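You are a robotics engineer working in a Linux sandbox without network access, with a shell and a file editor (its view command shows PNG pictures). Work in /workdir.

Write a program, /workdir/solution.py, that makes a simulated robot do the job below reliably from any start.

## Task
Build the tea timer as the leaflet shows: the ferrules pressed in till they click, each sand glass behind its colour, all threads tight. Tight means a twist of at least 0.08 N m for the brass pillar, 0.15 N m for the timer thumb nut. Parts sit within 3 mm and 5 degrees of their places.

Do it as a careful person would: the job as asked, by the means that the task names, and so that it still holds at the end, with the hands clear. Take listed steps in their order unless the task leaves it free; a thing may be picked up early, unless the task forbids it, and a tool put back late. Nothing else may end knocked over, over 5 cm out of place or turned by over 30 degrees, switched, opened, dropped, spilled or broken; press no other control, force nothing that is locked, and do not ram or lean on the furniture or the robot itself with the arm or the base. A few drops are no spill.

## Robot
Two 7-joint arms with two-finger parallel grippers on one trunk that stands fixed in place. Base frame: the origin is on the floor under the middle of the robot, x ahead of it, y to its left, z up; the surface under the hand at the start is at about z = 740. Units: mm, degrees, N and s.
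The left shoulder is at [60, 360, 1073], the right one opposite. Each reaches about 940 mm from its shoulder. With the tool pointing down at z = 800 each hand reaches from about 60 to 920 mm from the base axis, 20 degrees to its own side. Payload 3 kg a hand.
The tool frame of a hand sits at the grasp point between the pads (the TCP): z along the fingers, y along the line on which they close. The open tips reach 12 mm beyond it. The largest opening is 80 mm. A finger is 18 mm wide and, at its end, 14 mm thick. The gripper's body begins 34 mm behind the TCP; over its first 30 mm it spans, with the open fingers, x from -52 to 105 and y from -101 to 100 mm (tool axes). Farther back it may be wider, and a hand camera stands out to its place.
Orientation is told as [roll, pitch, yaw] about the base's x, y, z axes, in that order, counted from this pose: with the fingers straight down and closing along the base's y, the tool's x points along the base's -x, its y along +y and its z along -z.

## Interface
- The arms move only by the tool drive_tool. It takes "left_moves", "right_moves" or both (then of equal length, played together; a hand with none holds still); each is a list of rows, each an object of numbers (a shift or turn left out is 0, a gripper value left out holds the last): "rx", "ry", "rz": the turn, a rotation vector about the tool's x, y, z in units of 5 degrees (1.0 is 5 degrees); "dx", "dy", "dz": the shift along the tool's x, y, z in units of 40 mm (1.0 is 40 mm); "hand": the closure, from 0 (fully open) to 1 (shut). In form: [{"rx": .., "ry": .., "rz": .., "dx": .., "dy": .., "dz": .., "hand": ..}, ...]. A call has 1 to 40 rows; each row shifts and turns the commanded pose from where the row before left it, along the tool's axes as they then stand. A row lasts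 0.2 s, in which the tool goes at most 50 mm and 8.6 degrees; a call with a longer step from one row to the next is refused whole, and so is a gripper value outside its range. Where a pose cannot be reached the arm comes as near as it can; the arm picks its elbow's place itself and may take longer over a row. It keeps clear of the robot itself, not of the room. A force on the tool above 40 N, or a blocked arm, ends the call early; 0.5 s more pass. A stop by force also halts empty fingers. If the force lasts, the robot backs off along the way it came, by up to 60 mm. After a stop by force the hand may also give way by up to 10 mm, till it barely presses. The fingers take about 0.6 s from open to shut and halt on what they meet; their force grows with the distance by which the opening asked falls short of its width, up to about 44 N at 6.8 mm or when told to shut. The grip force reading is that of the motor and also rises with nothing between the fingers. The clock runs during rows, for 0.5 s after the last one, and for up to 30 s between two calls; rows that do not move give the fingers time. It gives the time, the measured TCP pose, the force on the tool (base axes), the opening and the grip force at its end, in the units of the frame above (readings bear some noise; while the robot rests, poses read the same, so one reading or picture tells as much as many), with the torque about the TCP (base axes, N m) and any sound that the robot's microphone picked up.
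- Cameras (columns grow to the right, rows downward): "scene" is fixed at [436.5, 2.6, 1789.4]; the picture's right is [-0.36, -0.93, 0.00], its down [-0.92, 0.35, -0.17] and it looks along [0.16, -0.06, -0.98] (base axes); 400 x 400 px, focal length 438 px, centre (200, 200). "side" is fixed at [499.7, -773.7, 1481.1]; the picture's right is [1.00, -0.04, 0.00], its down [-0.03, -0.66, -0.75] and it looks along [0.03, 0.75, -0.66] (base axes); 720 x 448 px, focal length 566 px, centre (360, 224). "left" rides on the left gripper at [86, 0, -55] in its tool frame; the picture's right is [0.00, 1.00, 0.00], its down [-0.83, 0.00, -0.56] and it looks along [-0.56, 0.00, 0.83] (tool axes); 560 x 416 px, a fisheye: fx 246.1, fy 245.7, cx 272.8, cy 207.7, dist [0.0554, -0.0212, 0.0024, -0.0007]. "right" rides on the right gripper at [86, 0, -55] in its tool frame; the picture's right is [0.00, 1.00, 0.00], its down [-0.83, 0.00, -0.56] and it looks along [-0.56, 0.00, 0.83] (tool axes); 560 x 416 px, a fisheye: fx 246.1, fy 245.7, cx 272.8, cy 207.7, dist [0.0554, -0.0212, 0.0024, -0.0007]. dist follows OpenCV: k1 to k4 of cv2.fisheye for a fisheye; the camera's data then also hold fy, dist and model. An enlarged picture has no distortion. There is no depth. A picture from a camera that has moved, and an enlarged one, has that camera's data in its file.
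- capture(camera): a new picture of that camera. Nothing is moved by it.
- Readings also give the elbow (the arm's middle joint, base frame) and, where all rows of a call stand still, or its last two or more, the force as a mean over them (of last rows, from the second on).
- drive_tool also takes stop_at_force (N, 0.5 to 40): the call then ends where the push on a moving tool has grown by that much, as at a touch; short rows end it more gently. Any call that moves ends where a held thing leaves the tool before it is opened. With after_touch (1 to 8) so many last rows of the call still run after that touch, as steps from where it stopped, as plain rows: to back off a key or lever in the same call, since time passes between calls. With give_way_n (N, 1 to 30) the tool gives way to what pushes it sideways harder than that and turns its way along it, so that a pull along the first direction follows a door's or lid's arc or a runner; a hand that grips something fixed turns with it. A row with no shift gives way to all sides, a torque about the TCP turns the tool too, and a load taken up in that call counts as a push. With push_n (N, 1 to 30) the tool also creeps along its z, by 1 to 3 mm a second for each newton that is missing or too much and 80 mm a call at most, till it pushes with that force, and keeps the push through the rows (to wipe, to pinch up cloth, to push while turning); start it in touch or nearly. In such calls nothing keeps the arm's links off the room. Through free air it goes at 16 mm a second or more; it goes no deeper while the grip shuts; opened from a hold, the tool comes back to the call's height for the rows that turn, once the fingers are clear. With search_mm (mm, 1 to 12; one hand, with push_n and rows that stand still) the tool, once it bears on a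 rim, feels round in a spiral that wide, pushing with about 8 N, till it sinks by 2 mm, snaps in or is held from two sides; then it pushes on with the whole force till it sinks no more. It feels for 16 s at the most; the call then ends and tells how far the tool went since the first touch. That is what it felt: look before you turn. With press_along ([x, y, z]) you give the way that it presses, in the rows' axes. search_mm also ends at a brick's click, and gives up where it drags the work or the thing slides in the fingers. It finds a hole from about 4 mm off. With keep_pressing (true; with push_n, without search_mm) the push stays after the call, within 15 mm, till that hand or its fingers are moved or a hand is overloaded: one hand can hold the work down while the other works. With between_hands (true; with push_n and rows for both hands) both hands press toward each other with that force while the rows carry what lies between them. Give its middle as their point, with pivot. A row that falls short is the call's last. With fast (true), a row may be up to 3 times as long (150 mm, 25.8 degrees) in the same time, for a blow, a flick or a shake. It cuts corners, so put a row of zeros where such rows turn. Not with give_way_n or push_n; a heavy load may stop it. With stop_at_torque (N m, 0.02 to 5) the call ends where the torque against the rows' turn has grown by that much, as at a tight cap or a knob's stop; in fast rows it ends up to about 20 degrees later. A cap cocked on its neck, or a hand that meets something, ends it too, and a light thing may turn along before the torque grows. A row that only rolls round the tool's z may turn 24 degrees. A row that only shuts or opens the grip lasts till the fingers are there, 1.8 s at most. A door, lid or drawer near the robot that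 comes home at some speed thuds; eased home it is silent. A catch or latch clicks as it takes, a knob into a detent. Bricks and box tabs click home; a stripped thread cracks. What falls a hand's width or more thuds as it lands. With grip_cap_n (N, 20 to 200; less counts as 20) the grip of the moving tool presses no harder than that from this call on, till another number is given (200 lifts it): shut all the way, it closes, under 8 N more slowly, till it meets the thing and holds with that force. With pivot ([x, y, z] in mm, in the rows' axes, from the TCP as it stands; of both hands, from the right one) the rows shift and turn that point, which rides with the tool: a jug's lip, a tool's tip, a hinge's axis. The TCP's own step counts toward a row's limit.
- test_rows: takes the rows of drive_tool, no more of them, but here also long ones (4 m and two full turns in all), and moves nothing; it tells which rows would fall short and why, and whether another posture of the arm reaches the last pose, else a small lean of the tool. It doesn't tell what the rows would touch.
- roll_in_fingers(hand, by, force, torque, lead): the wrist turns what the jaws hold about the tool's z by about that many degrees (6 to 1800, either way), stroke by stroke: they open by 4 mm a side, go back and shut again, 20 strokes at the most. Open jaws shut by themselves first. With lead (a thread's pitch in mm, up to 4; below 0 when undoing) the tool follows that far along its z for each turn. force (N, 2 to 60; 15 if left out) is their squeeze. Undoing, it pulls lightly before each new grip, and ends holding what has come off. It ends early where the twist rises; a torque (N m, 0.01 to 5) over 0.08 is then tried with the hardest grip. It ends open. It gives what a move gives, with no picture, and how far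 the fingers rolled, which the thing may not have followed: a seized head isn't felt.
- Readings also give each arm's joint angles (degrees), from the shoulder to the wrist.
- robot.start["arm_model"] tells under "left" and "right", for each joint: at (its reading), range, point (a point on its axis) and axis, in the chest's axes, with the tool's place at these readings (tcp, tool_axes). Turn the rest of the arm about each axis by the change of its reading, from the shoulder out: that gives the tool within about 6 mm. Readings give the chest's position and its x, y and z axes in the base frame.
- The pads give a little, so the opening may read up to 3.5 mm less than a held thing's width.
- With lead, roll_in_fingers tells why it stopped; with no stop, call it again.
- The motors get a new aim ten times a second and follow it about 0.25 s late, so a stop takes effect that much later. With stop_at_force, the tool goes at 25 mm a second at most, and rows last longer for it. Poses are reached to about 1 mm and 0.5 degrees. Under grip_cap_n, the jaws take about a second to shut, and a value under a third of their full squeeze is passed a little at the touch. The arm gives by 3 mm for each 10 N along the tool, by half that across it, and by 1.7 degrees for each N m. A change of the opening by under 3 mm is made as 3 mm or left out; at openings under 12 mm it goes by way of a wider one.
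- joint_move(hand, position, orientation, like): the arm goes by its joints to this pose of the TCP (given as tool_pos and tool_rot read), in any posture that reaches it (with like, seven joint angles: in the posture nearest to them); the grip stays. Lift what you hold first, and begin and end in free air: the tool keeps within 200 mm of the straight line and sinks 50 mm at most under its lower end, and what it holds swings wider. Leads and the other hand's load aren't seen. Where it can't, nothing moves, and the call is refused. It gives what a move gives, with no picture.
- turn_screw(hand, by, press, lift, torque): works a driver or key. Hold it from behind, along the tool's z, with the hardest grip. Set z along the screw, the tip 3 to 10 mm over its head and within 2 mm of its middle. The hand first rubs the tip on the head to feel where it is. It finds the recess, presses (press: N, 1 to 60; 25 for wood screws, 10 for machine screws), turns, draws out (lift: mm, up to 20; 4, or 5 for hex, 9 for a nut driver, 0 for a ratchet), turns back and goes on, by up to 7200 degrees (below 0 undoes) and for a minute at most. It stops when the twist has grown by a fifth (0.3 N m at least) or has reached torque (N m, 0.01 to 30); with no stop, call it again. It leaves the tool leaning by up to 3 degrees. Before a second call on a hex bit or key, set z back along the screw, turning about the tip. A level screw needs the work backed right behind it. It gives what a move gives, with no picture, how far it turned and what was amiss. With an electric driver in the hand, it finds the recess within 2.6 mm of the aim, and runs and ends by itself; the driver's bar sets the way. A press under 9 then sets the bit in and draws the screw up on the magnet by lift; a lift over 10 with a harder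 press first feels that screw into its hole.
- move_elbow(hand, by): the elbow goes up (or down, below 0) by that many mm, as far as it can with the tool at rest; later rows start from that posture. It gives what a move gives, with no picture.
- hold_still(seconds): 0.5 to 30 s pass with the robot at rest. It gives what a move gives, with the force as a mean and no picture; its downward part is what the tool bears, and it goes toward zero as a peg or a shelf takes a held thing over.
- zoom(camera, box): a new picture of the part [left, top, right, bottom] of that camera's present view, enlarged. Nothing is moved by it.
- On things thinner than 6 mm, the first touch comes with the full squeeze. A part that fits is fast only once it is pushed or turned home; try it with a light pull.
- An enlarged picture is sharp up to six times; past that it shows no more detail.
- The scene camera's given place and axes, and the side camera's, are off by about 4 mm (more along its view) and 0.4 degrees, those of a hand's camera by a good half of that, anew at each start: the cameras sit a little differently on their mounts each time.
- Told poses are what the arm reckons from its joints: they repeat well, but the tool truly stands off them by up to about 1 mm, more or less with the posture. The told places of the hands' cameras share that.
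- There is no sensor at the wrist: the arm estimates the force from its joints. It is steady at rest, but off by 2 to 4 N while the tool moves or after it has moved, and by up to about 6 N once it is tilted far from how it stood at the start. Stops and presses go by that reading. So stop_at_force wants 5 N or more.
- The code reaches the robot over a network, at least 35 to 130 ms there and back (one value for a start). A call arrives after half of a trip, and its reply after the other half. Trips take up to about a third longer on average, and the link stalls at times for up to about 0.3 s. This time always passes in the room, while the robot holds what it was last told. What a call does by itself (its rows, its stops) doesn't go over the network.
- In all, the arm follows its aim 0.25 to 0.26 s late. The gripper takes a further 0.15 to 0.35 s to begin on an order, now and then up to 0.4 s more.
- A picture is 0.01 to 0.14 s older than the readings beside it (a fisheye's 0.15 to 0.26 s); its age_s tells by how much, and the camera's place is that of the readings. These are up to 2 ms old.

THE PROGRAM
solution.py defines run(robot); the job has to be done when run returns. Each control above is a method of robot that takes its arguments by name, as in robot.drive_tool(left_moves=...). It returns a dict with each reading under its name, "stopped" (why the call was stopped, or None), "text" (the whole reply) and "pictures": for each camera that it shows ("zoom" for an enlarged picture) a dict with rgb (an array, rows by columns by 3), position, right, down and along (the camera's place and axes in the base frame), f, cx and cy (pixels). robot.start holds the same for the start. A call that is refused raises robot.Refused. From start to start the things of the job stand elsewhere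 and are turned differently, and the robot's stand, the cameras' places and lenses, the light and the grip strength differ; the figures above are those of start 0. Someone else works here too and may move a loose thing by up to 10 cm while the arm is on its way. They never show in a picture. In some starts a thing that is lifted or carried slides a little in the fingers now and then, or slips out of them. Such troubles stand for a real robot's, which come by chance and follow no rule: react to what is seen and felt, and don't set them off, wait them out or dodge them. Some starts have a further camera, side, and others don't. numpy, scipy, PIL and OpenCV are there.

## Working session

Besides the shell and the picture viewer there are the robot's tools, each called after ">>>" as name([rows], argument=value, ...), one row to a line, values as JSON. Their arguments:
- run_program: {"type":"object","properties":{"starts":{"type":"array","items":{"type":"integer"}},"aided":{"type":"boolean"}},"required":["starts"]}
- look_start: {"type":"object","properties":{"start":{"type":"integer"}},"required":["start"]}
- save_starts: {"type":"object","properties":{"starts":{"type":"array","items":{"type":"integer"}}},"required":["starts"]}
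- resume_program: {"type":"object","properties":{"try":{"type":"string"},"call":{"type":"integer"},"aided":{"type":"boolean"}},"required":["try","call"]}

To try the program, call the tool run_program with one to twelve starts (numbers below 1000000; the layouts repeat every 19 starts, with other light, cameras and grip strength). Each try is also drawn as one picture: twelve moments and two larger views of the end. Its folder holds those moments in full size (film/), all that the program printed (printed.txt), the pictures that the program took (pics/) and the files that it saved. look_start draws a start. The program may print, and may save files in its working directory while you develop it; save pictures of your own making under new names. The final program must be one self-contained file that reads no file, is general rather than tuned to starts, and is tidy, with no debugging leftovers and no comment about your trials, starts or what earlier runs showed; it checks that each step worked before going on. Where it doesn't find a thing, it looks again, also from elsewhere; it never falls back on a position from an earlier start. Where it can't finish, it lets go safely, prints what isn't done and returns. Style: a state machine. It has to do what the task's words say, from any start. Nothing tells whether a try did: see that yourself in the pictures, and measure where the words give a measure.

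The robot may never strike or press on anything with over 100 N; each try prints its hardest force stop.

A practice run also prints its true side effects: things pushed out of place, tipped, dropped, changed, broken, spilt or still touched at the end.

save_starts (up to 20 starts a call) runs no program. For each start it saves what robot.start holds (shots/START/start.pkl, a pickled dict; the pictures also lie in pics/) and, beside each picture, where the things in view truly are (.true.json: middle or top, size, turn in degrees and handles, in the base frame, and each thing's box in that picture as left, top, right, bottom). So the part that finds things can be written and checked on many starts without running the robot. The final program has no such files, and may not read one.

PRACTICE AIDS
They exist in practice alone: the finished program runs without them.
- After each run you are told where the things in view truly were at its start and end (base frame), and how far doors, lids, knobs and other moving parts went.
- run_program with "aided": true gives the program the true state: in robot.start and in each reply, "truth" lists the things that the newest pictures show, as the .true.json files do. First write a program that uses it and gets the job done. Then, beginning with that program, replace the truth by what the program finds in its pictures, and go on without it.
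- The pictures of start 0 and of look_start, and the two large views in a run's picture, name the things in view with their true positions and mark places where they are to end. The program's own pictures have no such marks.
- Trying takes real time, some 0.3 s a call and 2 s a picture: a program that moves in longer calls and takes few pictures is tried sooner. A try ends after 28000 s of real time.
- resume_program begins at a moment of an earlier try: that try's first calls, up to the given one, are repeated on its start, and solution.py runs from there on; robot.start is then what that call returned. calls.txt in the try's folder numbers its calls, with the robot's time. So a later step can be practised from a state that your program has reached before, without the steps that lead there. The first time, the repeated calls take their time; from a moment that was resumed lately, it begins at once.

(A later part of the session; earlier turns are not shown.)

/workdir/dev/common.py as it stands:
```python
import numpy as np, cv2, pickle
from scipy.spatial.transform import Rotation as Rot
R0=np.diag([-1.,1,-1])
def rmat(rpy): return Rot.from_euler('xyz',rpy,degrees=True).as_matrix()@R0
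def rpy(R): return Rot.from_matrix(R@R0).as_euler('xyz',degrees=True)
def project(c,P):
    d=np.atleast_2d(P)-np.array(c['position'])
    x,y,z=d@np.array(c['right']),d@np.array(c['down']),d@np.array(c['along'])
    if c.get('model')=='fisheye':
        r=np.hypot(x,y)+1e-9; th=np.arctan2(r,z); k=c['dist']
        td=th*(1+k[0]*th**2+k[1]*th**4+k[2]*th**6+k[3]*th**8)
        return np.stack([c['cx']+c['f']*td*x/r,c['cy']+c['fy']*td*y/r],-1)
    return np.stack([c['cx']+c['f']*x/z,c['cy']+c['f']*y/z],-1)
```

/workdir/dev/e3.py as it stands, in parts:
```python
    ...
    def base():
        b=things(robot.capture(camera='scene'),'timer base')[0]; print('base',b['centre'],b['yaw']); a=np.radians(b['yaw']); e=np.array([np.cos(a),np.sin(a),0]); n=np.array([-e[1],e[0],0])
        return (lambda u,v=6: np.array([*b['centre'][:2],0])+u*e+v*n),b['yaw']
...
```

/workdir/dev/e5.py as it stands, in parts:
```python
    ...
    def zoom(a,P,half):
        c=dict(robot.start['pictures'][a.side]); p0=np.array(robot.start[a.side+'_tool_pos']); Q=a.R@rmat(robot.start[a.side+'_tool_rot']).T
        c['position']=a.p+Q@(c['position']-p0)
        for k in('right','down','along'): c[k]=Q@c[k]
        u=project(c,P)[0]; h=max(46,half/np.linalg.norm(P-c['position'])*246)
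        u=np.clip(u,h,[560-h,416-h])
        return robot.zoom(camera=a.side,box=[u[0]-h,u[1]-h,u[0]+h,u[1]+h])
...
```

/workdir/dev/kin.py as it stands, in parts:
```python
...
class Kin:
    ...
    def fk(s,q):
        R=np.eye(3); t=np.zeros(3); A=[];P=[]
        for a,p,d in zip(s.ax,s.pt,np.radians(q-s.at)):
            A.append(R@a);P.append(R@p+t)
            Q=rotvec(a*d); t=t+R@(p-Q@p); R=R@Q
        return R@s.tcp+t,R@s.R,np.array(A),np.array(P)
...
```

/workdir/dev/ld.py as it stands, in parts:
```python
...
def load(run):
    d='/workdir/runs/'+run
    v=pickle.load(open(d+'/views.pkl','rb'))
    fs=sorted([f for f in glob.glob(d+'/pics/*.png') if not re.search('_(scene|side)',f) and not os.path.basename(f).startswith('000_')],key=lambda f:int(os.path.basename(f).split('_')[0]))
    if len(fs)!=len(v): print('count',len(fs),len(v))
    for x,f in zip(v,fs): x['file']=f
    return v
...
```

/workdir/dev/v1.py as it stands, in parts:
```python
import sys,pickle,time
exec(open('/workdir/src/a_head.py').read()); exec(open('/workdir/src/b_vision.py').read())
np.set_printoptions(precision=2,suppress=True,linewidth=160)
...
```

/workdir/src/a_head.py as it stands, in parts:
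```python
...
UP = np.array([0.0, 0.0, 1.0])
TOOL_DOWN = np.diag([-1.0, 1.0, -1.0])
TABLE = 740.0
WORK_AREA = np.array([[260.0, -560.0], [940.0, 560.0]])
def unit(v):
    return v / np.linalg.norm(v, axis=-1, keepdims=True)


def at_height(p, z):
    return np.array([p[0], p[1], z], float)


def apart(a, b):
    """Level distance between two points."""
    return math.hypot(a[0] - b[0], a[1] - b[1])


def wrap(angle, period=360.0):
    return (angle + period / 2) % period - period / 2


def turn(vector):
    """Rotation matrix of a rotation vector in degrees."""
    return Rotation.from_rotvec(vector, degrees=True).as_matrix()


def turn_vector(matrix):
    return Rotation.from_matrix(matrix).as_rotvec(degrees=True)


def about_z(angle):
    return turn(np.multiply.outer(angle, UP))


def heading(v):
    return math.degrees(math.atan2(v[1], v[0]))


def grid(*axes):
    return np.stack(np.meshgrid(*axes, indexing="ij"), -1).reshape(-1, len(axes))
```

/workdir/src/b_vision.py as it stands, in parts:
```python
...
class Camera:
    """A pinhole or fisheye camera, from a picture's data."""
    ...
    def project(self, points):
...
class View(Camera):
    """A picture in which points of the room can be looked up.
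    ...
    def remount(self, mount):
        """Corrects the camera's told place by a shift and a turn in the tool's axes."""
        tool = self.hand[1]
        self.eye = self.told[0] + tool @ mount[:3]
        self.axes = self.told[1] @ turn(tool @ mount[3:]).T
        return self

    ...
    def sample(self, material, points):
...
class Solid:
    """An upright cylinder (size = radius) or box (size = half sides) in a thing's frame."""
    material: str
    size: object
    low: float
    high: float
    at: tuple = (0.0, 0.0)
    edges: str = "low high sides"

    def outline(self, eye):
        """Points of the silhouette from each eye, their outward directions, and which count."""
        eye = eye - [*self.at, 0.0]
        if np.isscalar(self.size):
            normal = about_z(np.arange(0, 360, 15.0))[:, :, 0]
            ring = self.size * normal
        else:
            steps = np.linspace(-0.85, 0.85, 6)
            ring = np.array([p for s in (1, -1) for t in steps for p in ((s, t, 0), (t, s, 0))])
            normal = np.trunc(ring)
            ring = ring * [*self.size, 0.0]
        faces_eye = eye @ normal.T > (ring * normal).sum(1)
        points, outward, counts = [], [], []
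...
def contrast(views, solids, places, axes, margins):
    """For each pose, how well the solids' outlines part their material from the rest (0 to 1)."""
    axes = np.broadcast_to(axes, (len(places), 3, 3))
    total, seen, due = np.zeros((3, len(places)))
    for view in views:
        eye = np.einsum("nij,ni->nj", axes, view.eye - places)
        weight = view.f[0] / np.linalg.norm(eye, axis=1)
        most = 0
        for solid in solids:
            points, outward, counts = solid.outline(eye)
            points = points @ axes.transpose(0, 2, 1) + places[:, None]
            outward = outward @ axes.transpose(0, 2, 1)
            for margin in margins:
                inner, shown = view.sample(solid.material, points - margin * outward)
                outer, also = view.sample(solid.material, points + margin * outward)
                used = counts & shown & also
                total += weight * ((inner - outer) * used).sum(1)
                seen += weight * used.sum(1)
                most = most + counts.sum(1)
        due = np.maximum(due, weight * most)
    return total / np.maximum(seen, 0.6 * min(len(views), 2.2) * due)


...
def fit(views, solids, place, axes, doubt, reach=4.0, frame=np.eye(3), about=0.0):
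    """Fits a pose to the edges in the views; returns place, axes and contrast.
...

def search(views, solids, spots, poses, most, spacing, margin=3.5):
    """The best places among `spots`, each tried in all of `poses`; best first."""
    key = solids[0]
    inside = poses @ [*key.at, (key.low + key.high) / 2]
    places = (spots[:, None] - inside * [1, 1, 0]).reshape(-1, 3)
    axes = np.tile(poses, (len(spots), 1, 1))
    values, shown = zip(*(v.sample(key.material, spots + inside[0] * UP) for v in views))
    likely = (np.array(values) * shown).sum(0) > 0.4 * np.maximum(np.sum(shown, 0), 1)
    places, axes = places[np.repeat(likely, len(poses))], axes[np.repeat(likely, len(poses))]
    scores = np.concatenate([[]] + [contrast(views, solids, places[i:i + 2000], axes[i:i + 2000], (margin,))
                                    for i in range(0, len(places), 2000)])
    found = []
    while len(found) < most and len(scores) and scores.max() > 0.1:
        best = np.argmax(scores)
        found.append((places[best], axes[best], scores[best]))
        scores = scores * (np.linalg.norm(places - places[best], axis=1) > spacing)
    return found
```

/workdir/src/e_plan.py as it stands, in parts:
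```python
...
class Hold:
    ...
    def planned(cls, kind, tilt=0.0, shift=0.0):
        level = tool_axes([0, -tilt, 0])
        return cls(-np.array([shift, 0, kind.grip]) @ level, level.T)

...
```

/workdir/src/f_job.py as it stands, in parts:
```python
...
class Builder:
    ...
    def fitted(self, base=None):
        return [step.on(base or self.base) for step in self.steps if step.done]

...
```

```bash
cd /workdir/dev; python - <<'E'
from kin import *
st=pickle.load(open('/workdir/shots/8/start.pkl','rb'))
k=Kin(st,'right')
np.set_printoptions(precision=1,suppress=True)
p,R,A,P=k.fk(k.at)
print('joint points in tool',((P-p)@R)); S=P[1]
# wrist centre = closest point of axes 5 and 6
M=np.c_[A[4],-A[5]]; t=np.linalg.lstsq(M,P[5]-P[4],rcond=None)[0]; W=P[4]+t[0]*A[4]; print('W',(W-p)@R, S)
M=np.c_[A[0],-A[1]]; t=np.linalg.lstsq(M,P[1]-P[0],rcond=None)[0]; S=P[0]+t[0]*A[0]; print('S',S)
for q4 in (6,15,27,35,45,55,150,160,170,174):
    q=k.at.copy(); q[3]=q4; p,R,A,P=k.fk(q)
    M=np.c_[A[4],-A[5]]; t=np.linalg.lstsq(M,P[5]-P[4],rcond=None)[0]; W=P[4]+t[0]*A[4]; print(q4,np.linalg.norm(W-S).round())
E
```

```text
joint points in tool [[ 361.6  213.1   13.6]
 [ 361.6  213.1   13.6]
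 [ 468.1  275.3 -277.4]
 [ 402.7  236.8 -309.5]
 [  75.8   44.5 -207. ]
 [  75.8   44.5 -207. ]
 [  -0.1    0.  -100. ]]
W [  75.8   44.5 -207. ] [  60.2 -360.  1073. ]
S [  60.2 -360.  1073. ]
6 708.0
15 716.0
27 719.0
35 717.0
45 710.0
55 698.0
150 347.0
160 292.0
170 235.0
174 213.0
```

```bash
cd /workdir; cp -r src src_v1; python - <<'E'
import re
p='src/b_vision.py'; s=open(p).read()
s=s.replace('''    edges: str = "low high sides"

    def outline''','''    edges: str = "low high sides"

    @property
    def middle(self):
        return np.array([*self.at, (self.low + self.high) / 2])

    def outline''')
s=s.replace("return total / np.maximum(seen, 0.6 * min(len(views), 2.2) * due)","return total / (np.maximum(seen, 0.6 * min(len(views), 2.2) * due) + 1e-9)")
s=s[:s.index('def search(')]+'''def likeness(views, material, points, least_views=1):
    """For each point, the share of the views showing it in which it looks like the material."""
    values, shown = zip(*(view.sample(material, points) for view in views))
    return (np.array(values) * shown).sum(0) / np.maximum(np.sum(shown, 0), least_views)


def best_poses(views, solids, places, axes, most, spacing, margin):
    """Those of the given poses that match the views best and lie apart; best first."""
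    scores = np.concatenate([[]] + [contrast(views, solids, places[i:i + 2000], axes[i:i + 2000], (margin,))
                                    for i in range(0, len(places), 2000)])
    found = []
    while len(found) < most and len(scores) and scores.max() > 0.1:
        best = np.argmax(scores)
        found.append((places[best], axes[best], scores[best]))
        scores = scores * (np.linalg.norm(places - places[best], axis=1) > spacing)
    return found


def search(views, solids, spots, poses, most, spacing, margin=3.5):
    """The best places among `spots`, each tried in all of `poses`; best first."""
    inside = poses @ solids[0].middle
    spots = spots[likeness(views, solids[0].material, spots + inside[0] * UP) > 0.4]
    places = (spots[:, None] - inside * [1, 1, 0]).reshape(-1, 3)
    return best_poses(views, solids, places, np.tile(poses, (len(spots), 1, 1)), most, spacing, margin)
'''
open(p,'w').write(s)
E
cat > src/c_kit.py <<'E'


# ---------------------------------------------------------------- the kit

def ring(radius, step=30.0):
    return radius * about_z(np.arange(0, 360, step))[:, :, 0]


def surface(size, low, high, at=(0.0, 0.0)):
    """Points on an upright cylinder (size = radius) or on the top of a box (half sides)."""
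    if np.isscalar(size):
        levels = np.linspace(low, high, 2 + int(high - low) // 12)
        points = (ring(size) + np.multiply.outer(levels, UP)[:, None]).reshape(-1, 3)
    else:
        points = grid(*[np.linspace(-s, s, 2 + int(s / 5.5)) for s in size], [high])
    return points + [*at, 0.0]


@dataclass
class Kind:
    solids: list            # how it looks as it is laid out
    points: np.ndarray      # the room that it takes
    count: int = 1
    rest: float = TABLE     # the height of its origin as it is laid out
    period: float = 0.0     # the turn after which it looks the same; 0 if it is round
    grip: float = 0.0       # the height above its foot at which it is held; 0 if it is not a part
    width: float = 0.0      # its width there
    squeeze: float = 200.0  # the most that the fingers may press it with
    whole: list = None      # how it looks in the open, if that differs
    held: list = None       # how it looks in the hand, if that differs
    sunk: list = None       # how it looks in its slot, if that differs
    core: np.ndarray = None  # points that lie well inside its material
    bore: tuple = None      # the height of its hollow end, the hollow's radius and the rim's

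    def __post_init__(self):
        self.whole = self.whole or self.solids
        self.held = self.held or self.whole
        self.sunk = self.sunk or self.solids
        self.height = self.points[:, 2].max()
        self.slender = self.height > 50


def sand_glass(colour):
    cap = Solid(colour, 9.8, 69.8, 88.7)
    return Kind([cap], surface(10, 0, 90), rest=746, grip=82, width=19.6, squeeze=20,
                whole=[cap, Solid(colour, 9.8, 1.3, 20.2)],
                held=[cap, Solid(colour, 9.8, 1.3, 20.2, edges="low sides")],
                core=grid([0.0], [0.0], [7, 14, 76, 83]))


SLOT_LINE = 6.0
DOTS = [Solid(colour, 9, 22, 22, (u, -25))
        for colour, u in (("green", -37), ("yellow", 0), ("red", 37))]
DOT_PLACES = np.array([dot.middle for dot in DOTS])
STUDS = np.array([[-78, SLOT_LINE, 0.0], [78, SLOT_LINE, 0.0]])
NUT_SKIRT = Solid("brass", 7.5, 0.3, 3, edges="low")

# In the order in which they are looked for: the plainest first.
KINDS = {
    "base": Kind(DOTS + [Solid("slate", (98, 40), 1, 22)],
                 np.vstack([surface((98, 40), 0, 22)] + [surface(3, 22, 32, s[:2]) for s in STUDS]),
                 period=360),
    "bar": Kind([Solid("walnut", (94.6, 18), 1, 14)], surface((95, 18), 0, 15),
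                period=180, grip=13, width=35.8, core=grid([-86, -45, 45, 86], [-8.0, 8.0], [7.5])),
    "pillar": Kind([Solid("brass", 6.55, 20, 60, edges="sides"),
                    Solid("brass", 9, 0.5, 12, edges="low"),
                    Solid("brass", 9, 76, 82, edges="high"),
                    Solid("brass", 8.5, 75, 81, edges="sides"),
                    Solid("brass", 2.85, 92, 107, edges="high sides")],
                   np.vstack([surface(9, 0, 82), surface(3, 82, 108)]),
                   count=2, rest=750, grip=81, width=17.5, core=grid([0.0], [0.0], [6, 22, 60, 78])),
    "ferrule": Kind([Solid("brass", 13, 0, 18, edges="low high"),
                     Solid("brass", 12.6, 1, 17, edges="sides")],
                    surface(13.5, 0, 18), count=3, grip=20.5, width=26,
                    sunk=[Solid("brass", 13, 0, 18, edges="high"),
                          Solid("brass", 12.6, 8, 17, edges="sides")],
                    core=surface(7, 9, 9)[:12:3], bore=(18, 10.5, 12)),
    "green glass": sand_glass("green"),
    "red glass": sand_glass("red"),
    "yellow glass": sand_glass("yellow"),
    "nut": Kind([Solid("brass", 10.7, 5, 16.2)], surface(11, 0, 17), count=2, grip=16, width=21.2,
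                whole=[Solid("brass", 10.7, 5, 16.2), NUT_SKIRT],
                held=[Solid("brass", 10.7, 5, 16.2, edges="high"), NUT_SKIRT],
                core=surface(6, 10, 10)[:12:3], bore=(0, 2.6, 5.8)),
    "board": Kind([Solid("beech", (70, 35), 0, 10)], surface((70, 35), 0, 14), period=180),
    "holder": Kind([Solid("beech", (85, 30), 0, 24)], surface((85, 30), 0, 24), period=180),
    "leaflet": Kind([Solid("paper", (164, 210), 0, 0.5)],
                    grid(np.arange(-164, 165, 14.0), np.arange(-230, 231, 14.0), [8.0]), rest=873),
}
LEAFLET_LEAN = 54.0


@dataclass(eq=False)
class Thing:
    name: str
    place: np.ndarray
    axes: np.ndarray
    unsure: bool = False    # it may lie anyhow, and wants a look from all round
    examined: bool = False  # its pose comes from such a look

    @property
    def kind(self):
        return KINDS[self.name]

    @property
    def yaw(self):
        return heading(self.axes[:, 0])

    @property
    def lean(self):
        return math.degrees(math.acos(np.clip(self.axes[2, 2], -1, 1)))

    @property
    def middle(self):
        return self.to_room(self.kind.height / 2 * UP)

    def to_room(self, points):
        return points @ self.axes.T + self.place

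    def points(self):
        return self.to_room(self.kind.points)

    def turned_over(self):
        return Thing(self.name, self.to_room(self.kind.height * UP), self.axes * [-1, 1, -1])

    def contains(self, points):
        """Which of the points lie in it, or too near it to be the middle of another part."""
        local, body = (points - self.place) @ self.axes, self.kind.solids[-1]
        if np.isscalar(body.size):
            inside = np.hypot(local[:, 0], local[:, 1]) < self.kind.width / 2 + 4
            return inside & (local[:, 2] > -4) & (local[:, 2] < self.kind.height + 4)
        inside = (np.abs(local[:, :2]) < body.size).all(1)
        return inside & (local[:, 2] > -20) & (local[:, 2] < (20 if self.name == "leaflet" else body.high))


@dataclass(eq=False)
class Step:
    """One part to be fitted. The heights are those of the part's foot."""
    name: str
    along: float         # its slot's place along the base
    entry: float         # where it meets the rim or the stud's tip
    landed: float        # where it rests once it has been put in
    home: float          # where it ends
    torque: float = 0.0  # the twist that it is screwed to
    done: bool = False

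    def on(self, base, height=None):
        slot = base.to_room(np.array([self.along, SLOT_LINE, 0.0]))
        return Thing(self.name, at_height(slot, self.home if height is None else height), base.axes)


def leaflet_steps():
    ends = STUDS[:, 0]
    return ([Step("pillar", u, 772, 766, 762, torque=0.16) for u in ends]
            + [Step("ferrule", dot.at[0], 762, 756.5, 755) for dot in DOTS]
            + [Step(dot.material + " glass", dot.at[0], 773, 759, 759) for dot in DOTS]
            + [Step("bar", 0, 870, 844, 844)]
            + [Step("nut", u, 870, 865, 859, torque=0.25) for u in ends])


# ---------------------------------------------------------------- finding things

def laid_out(views, name):
    """Likely poses of things of one kind that stand as they were laid out, best first."""
    kind = KINDS[name]
    if name == "leaflet":
        spots = grid(np.arange(760, 1150, 10.0), np.arange(-400, 400, 20.0), [kind.rest])
        poses = about_z(np.arange(-32, 33, 4.0)) @ turn([0, -LEAFLET_LEAN, 0])
        return search(views, kind.solids, spots, poses, 1, 0, margin=10)
    pitch = 7.0 if kind.period == 180 else 3.5
    spots = grid(*[np.arange(low, high, pitch) for low, high in WORK_AREA.T], [kind.rest])
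    poses = about_z(np.arange(0, kind.period or 1, 6.0))
    if kind.period:
        found = search(views, kind.solids, spots, poses, 3, 70, margin=5.0)
    else:
        found = search(views, kind.solids, spots, poses, kind.count + 6, 18)
    doubt = [5, 5, 0, 0, 0, 4 if kind.period else 0]
    return [fit(views, kind.solids, place, axes, doubt, 6)[:2] + (score,) for place, axes, score in found]


def attitudes(kind):
    """The axes in which a fallen part may have come to rest."""
    if kind.period:
        leans = [(lean, 30) for lean in range(-40, 41, 10)]
    else:
        leans = [(lean, 1 + int(35 * math.sin(math.radians(lean)))) for lean in range(0, 181, 15)]
    return np.concatenate([about_z(np.arange(count) * (kind.period or 360) / count) @ turn([0, lean, 0])
                           for lean, count in leans])


def lying_anyhow(views, name, spots, poses, others, spacing, margin):
    """Likely poses of a part that lies on one of the spots, clear of the others; best first."""
    kind, key = KINDS[name], KINDS[name].whole[0]
    spots = np.vstack([some[likeness(views, key.material, some, 2) > 0.55]
                       for some in np.array_split(spots, 1 + len(spots) // 50000)])
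    for thing in others:
        spots = spots[~thing.contains(spots)]
    places, axes = [np.zeros((0, 3))], [np.zeros((0, 3, 3))]
    for pose in poses:
        tried = spots - pose @ key.middle
        tried = tried[tried[:, 2] + (kind.points @ pose[2]).min() > TABLE - 6]
        tried = tried[likeness(views, key.material, tried[:, None] + kind.core @ pose.T, 2).mean(1) > 0.6]
        places.append(tried)
        axes.append(np.broadcast_to(pose, (len(tried), 3, 3)))
    places, axes = np.concatenate(places), np.concatenate(axes)
    some = np.random.default_rng(0).permutation(len(places))[:12000]
    return best_poses(views, kind.whole, places[some], axes[some], 8, spacing, margin)


def find_things(views, wanted, known, fitted, shunned):
    """Up to wanted[name] things of each kind, at the places of the `known` ones if they are still there.

    `fitted(base)` gives the parts that are on the base; `shunned` are spots at which nothing was found.
    """
    things = []

    def missing(name):
        return wanted[name] > sum(thing.name == name for thing in things)

    def taken():
        return things + [part for thing in things if thing.name == "base" for part in fitted(thing)]

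    def least_score(name):
        kind = KINDS[name]
        return 0.35 if name in ("base", "bar") else 0.55 if name == "ferrule" else 0.45 if kind.grip else 0.25

    def trust(place, score):
        return score - 0.15 * sum(apart(place, spot) < 20 for spot in shunned)

    for thing in known:
        if missing(thing.name) and thing.name != "leaflet" and not thing.unsure:
            score = contrast(views, thing.kind.solids, thing.place[None], thing.axes, (3.5,))[0]
            if score > least_score(thing.name):
                things.append(thing)
    for name, kind in KINDS.items():
        stand = not kind.grip and name != "base"
        for place, axes, score in laid_out(views, name) if missing(name) else []:
            rivals = [thing for thing in taken() if thing.kind.period or not stand]
            free = all(np.linalg.norm((t.points() - place)[:, :2], axis=1).min() > 14 for t in rivals)
            if free and missing(name) and trust(place, score) > least_score(name):
                things.append(Thing(name, place, axes))
    for name, kind in KINDS.items():
        if kind.grip and missing(name):
            pitch = 7.0 if kind.period else 5.0
            spots = grid(*[np.arange(low, high, pitch) for low, high in WORK_AREA.T], np.arange(747, 885, pitch))
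            poses = np.eye(3)[None] if kind.bore else attitudes(kind)
            found = [Thing(name, place, axes, unsure=True) for place, axes, score in
                     sorted(lying_anyhow(views, name, spots, poses, taken(), 25, 4.0), key=lambda f: -trust(f[0], f[2]))
                     if trust(place, score) > 0.15]
            things += found[:1]
    return things


def way_round(views, thing):
    """Above 0 if the views show the part's hollow at the end where it should be; below 0 if at the other.

    Brass that mirrors brass looks redder than the rim round it.
    """
    height, radius, rim = thing.kind.bore
    hollow = np.vstack([ring(radius * share, 10) for share in (0.25, 0.5, 0.75)])
    evidence = 0.0
    for view, end in itertools.product(views, (0.0, thing.kind.height)):
        facing = unit(view.eye - thing.to_room(end * UP)) @ thing.axes[:, 2] * (1 if end else -1)
        inner, outer = (thing.to_room(points + end * UP) for points in (hollow, ring(rim, 10)))
        if facing > 0.3 and likeness([view], "brass", outer).mean() > 0.5:
            inner, outer = (view.tones[view.pixels(points)[:2]][:, 2] for points in (inner, outer))
            redder = np.clip(np.percentile(inner, 80) - np.median(outer), 0, 0.16) - 0.08
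            evidence += facing * redder * (1 if end == height else -1)
    return evidence


def examine_views(views, guess, others):
    """The part that close views from all round show near `guess`, in whatever pose; or None."""
    names = [name for name, kind in KINDS.items() if kind.bore] if guess.kind.bore else [guess.name]
    steps = np.arange(-30, 31, 3.0)
    spots = guess.to_room(guess.kind.whole[0].middle) + grid(steps, steps, steps)
    starts = [(name, guess.place, guess.axes) for name in names]
    if guess.name == "pillar":
        spots = np.vstack([spots, guess.turned_over().to_room(guess.kind.whole[0].middle) + grid(steps, steps, steps)])
    for name in names:
        found = lying_anyhow(views, name, spots, attitudes(KINDS[name]), others, 3, 2.5)
        starts += [(name, place, axes) for place, axes, _ in found]
    best, most = None, 0.35
    for name, place, axes in starts:
        kind = KINDS[name]
        doubt = [3, 3, 3, 10, 10, 5 * bool(kind.period)]
        place, axes, score = fit(views, kind.whole, place, axes, doubt, 5, axes, kind.height / 2)
        thing = Thing(name, place, axes)
        if score > most and not any(other.contains(thing.middle[None])[0] for other in others):
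            best, most = thing, score
    if best is None:
        return None
    if way_round(views, best) < 0 if best.kind.bore else best.lean > 90 and best.name != "pillar":
        best = best.turned_over()
    if not best.kind.period:
        middle = best.middle
        best.axes = turn(best.lean * (best.lean > 5) * unit(np.cross(UP, best.axes[:, 2]) + 1e-9))
        best.place = middle - best.kind.height / 2 * best.axes[:, 2]
    best.examined = True
    return best


def calibrate(views, base):
    """Finds a hand camera's mounting error from views of the base's dots.

    Returns the mount, the base and the remaining error in mm.
    """
    marks = []
    for view in views:
        place, axes, _ = fit([view], DOTS, base.place, base.axes, [6, 6, 0, 0, 0, 4], 9)
        for dot in DOTS:
            spot, _, score = fit([view], [dot], place, axes, [3, 3, 0, 0, 0, 0], 2)
            if score > 0.4:
                marks.append((view, dot.middle, view.project(spot + axes @ dot.middle)))

    def moved(x):
        return Thing("base", base.place + [x[6], x[7], 0], about_z(x[8]) @ base.axes)

    def errors(x):
        result, shifted = [], moved(x)
        for view, local, pixel in marks:
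            spot = shifted.to_room(local)
            miss = view.remount(x[:6]).project(spot) - pixel
            result += list(miss * np.linalg.norm(spot - view.eye) / view.f)
        return np.r_[result, x[:3] * 0.12, x[3:6] * 1.2]

    if len(marks) < 2 * len(views):
        return None, base, math.inf
    x = least_squares(errors, np.zeros(9), loss="soft_l1", f_scale=0.3).x
    return x[:6], moved(x), math.sqrt(np.mean(errors(x)[:-6] ** 2))
E
cat > src/d_arm.py <<'E'


# ---------------------------------------------------------------- the arms

CLEAR_HEIGHT = 915.0  # at this height of the TCP, the upright hand passes over everything


class Trouble(Exception):
    """A step did not go as planned."""


def tool_axes(angles):
    return Rotation.from_euler("xyz", angles, degrees=True).as_matrix() @ TOOL_DOWN


def tool_angles(axes, yaw):
    """Roll, pitch and yaw of the tool, with the yaw counted on from the given one."""
    angles = Rotation.from_matrix(axes @ TOOL_DOWN).as_euler("xyz", degrees=True)
    angles[2] = yaw + wrap(angles[2] - yaw)
    return angles


def rows_between(start, end, step, swing):
    """Rows from one pose (place and angles) to another, of at most `step` mm and `swing` degrees."""
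    count = max(1, math.ceil(np.linalg.norm(end[0] - start[0]) / step),
                math.ceil(np.abs(end[1] - start[1]).sum() / swing))
    path = zip(np.linspace(start[0], end[0], count + 1), tool_axes(np.linspace(start[1], end[1], count + 1)))
    values = [np.r_[(p1 - p0) @ r0 / 40, turn_vector(r0.T @ r1) / 5] for (p0, r0), (p1, r1) in itertools.pairwise(path)]
    return [dict(zip(("dx", "dy", "dz", "rx", "ry", "rz"), row.tolist())) for row in values]


def closure(opening):
    return 1 - min(opening, 80) / 80


class Arm:
    """One arm with its gripper and camera. Each move is reckoned from the measured pose."""

    def __init__(self, robot, side):
        self.robot, self.side = robot, side
        self.sign = 1 if side == "left" else -1
        start = robot.start
        self.shoulder = (np.array(start["chest position"])
                         + np.array(start["arm_model"][side]["point"][1]) @ np.array(start["chest axes"]))
        self.mount, self.calibrated, self.white = np.zeros(6), False, None
        self.clicks, self.shut = 0, False
        self.read(start)
        self.aim, self.aim_angles = self.place, self.angles
        self.lens = Camera(start["pictures"][side])
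        self.lens.eye = (self.lens.eye - self.place) @ self.axes
        self.lens.axes = self.lens.axes @ self.axes

    def read(self, reply):
        self.place = np.array(reply[self.side + "_tool_pos"], float)
        self.axes = tool_axes(reply[self.side + "_tool_rot"])
        wrist = reply[self.side + "_joint angles"][6]
        self.angles = tool_angles(self.axes, heading(self.place - self.shoulder) + self.sign * wrist)
        self.gap = reply[self.side + "_finger_gap"]
        self.clicks += sum(line.startswith("heard") and ("snap" in line or "click" in line)
                           for line in reply["text"].splitlines())
        return reply

    @property
    def holds(self):
        return self.shut and self.gap > 10

    def drive(self, rows, **options):
        """Plays rows; returns why they were stopped, or None."""
        for first in range(0, len(rows), 40):
            reply = self.robot.drive_tool(**{self.side + "_moves": rows[first:first + 40]}, **options)
            if self.read(reply)["stopped"]:
                return reply["stopped"]
        return None

    def move(self, place, angles=None, step=35.0, opening=None, **options):
        """Goes in a straight line; returns why it was stopped, or None."""
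        self.aim = np.array(place, float)
        self.aim_angles = self.aim_angles if angles is None else np.array(angles, float)
        rows = rows_between((self.place, self.angles), (self.aim, self.aim_angles), step, 8)
        if opening is not None:
            rows[0]["hand"], self.shut = closure(opening), False
        return self.drive(rows, **options)

    def go(self, place, angles=None, **options):
        """A move through free air, which has to arrive."""
        for _ in range(2):
            stopped = self.move(place, angles, **options)
            if stopped:
                raise Trouble(f"the {self.side} arm was stopped: {stopped}")
            if np.linalg.norm(self.place - place) < 5:
                return
        raise Trouble(f"the {self.side} arm did not arrive")

    def rise(self, height, step=35.0):
        """Goes straight up to a height, if it is lower."""
        if self.place[2] < height - 3:
            self.go(at_height(self.place, height), self.angles, step=step)

    def travel(self, place, angles, opening=None):
        """Goes up to the height of `place` first, then across."""
        self.rise(place[2])
        self.go(place, angles, opening=opening)

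    def lower(self, place, angles=None):
        """A move near other things, which ends at a touch."""
        if self.move(place, angles, step=5, stop_at_force=9):
            self.go(place, angles, step=3, stop_at_force=7)

    def feel_down(self, height, force=6.0, step=1.5):
        """Sinks slowly to a height; returns whether something stopped it."""
        return bool(self.move(at_height(self.aim, height), step=step, stop_at_force=force))

    def reaches(self, *poses):
        """Whether the arm can go through these poses (place and angles) from where it is."""
        path = itertools.pairwise([(self.place, self.angles), *poses])
        rows = [row for start, end in path for row in rows_between(start, end, 200, 45)]
        return "every row is in reach" in self.robot.test_rows(**{self.side + "_moves": rows})["text"]

    def fingers(self, opening, squeeze=200.0):
        self.shut = opening == 0
        self.drive([{"hand": closure(opening)}, {}], grip_cap_n=squeeze)

    def roll(self, angle, torque):
        """Screws by strokes; returns how far the fingers rolled, and whether the twist was reached."""
        reply = self.read(self.robot.roll_in_fingers(hand=self.side, by=angle, force=20, torque=torque,
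                                                     lead=math.copysign(1, angle)))
        self.shut = False
        return reply["fingers rolled"], "torque asked" in (reply["stopped"] or "")

    def look(self, points=None, margin=0.0):
        """The hand camera's whole picture, or an enlarged one of these points."""
        self.drive([{}])
        if points is None:
            picture = self.robot.capture(camera=self.side)["pictures"][self.side]
        else:
            local = (points - self.place) @ self.axes
            pixels = self.lens.project(local)
            extra = (margin * self.lens.f[0] / np.linalg.norm(local - self.lens.eye, axis=1))[:, None]
            low, high = (pixels - extra).min(0), (pixels + extra).max(0)
            half = np.clip((high - low).max() / 2, 46, self.lens.size.min() / 2 - 1)
            middle = np.clip((low + high) / 2, half + 0.5, self.lens.size - half - 0.5)
            box = np.r_[middle - half, middle + half].tolist()
            picture = self.robot.zoom(camera=self.side, box=box)["pictures"]["zoom"]
        view = View(picture, self.white, (self.place, self.axes, self.gap)).remount(self.mount)
        self.white = view.white
        return view

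    def look_round(self, points, margin, tour, stand_off=0.0):
        """Looks at the points from each height and wrist angle of the tour."""
        middle, views = points.mean(0), []
        for height, wrist in tour:
            yaw = heading(middle - self.shoulder) + self.sign * wrist
            out = (middle - stand_off * about_z(yaw)[:, 0] - self.shoulder) * [1, 1, 0]
            spot = self.shoulder + unit(out) * np.clip(np.linalg.norm(out), 350, 750)
            angles = [0, 0, heading(out) + self.sign * np.clip(wrist + self.sign * heading(
                (middle - self.shoulder) @ about_z(heading(out))), -185, 100)]
            self.travel(at_height(spot, max(height, CLEAR_HEIGHT)), angles, opening=80)
            if height < CLEAR_HEIGHT:
                self.lower(at_height(spot, height))
            views.append(self.look(points, margin))
        return views

    def park(self):
        self.rise(CLEAR_HEIGHT + 30)
        self.go([420, 520 * self.sign, 1030], [0, 0, 0])
E
```

```text
(no output)
```

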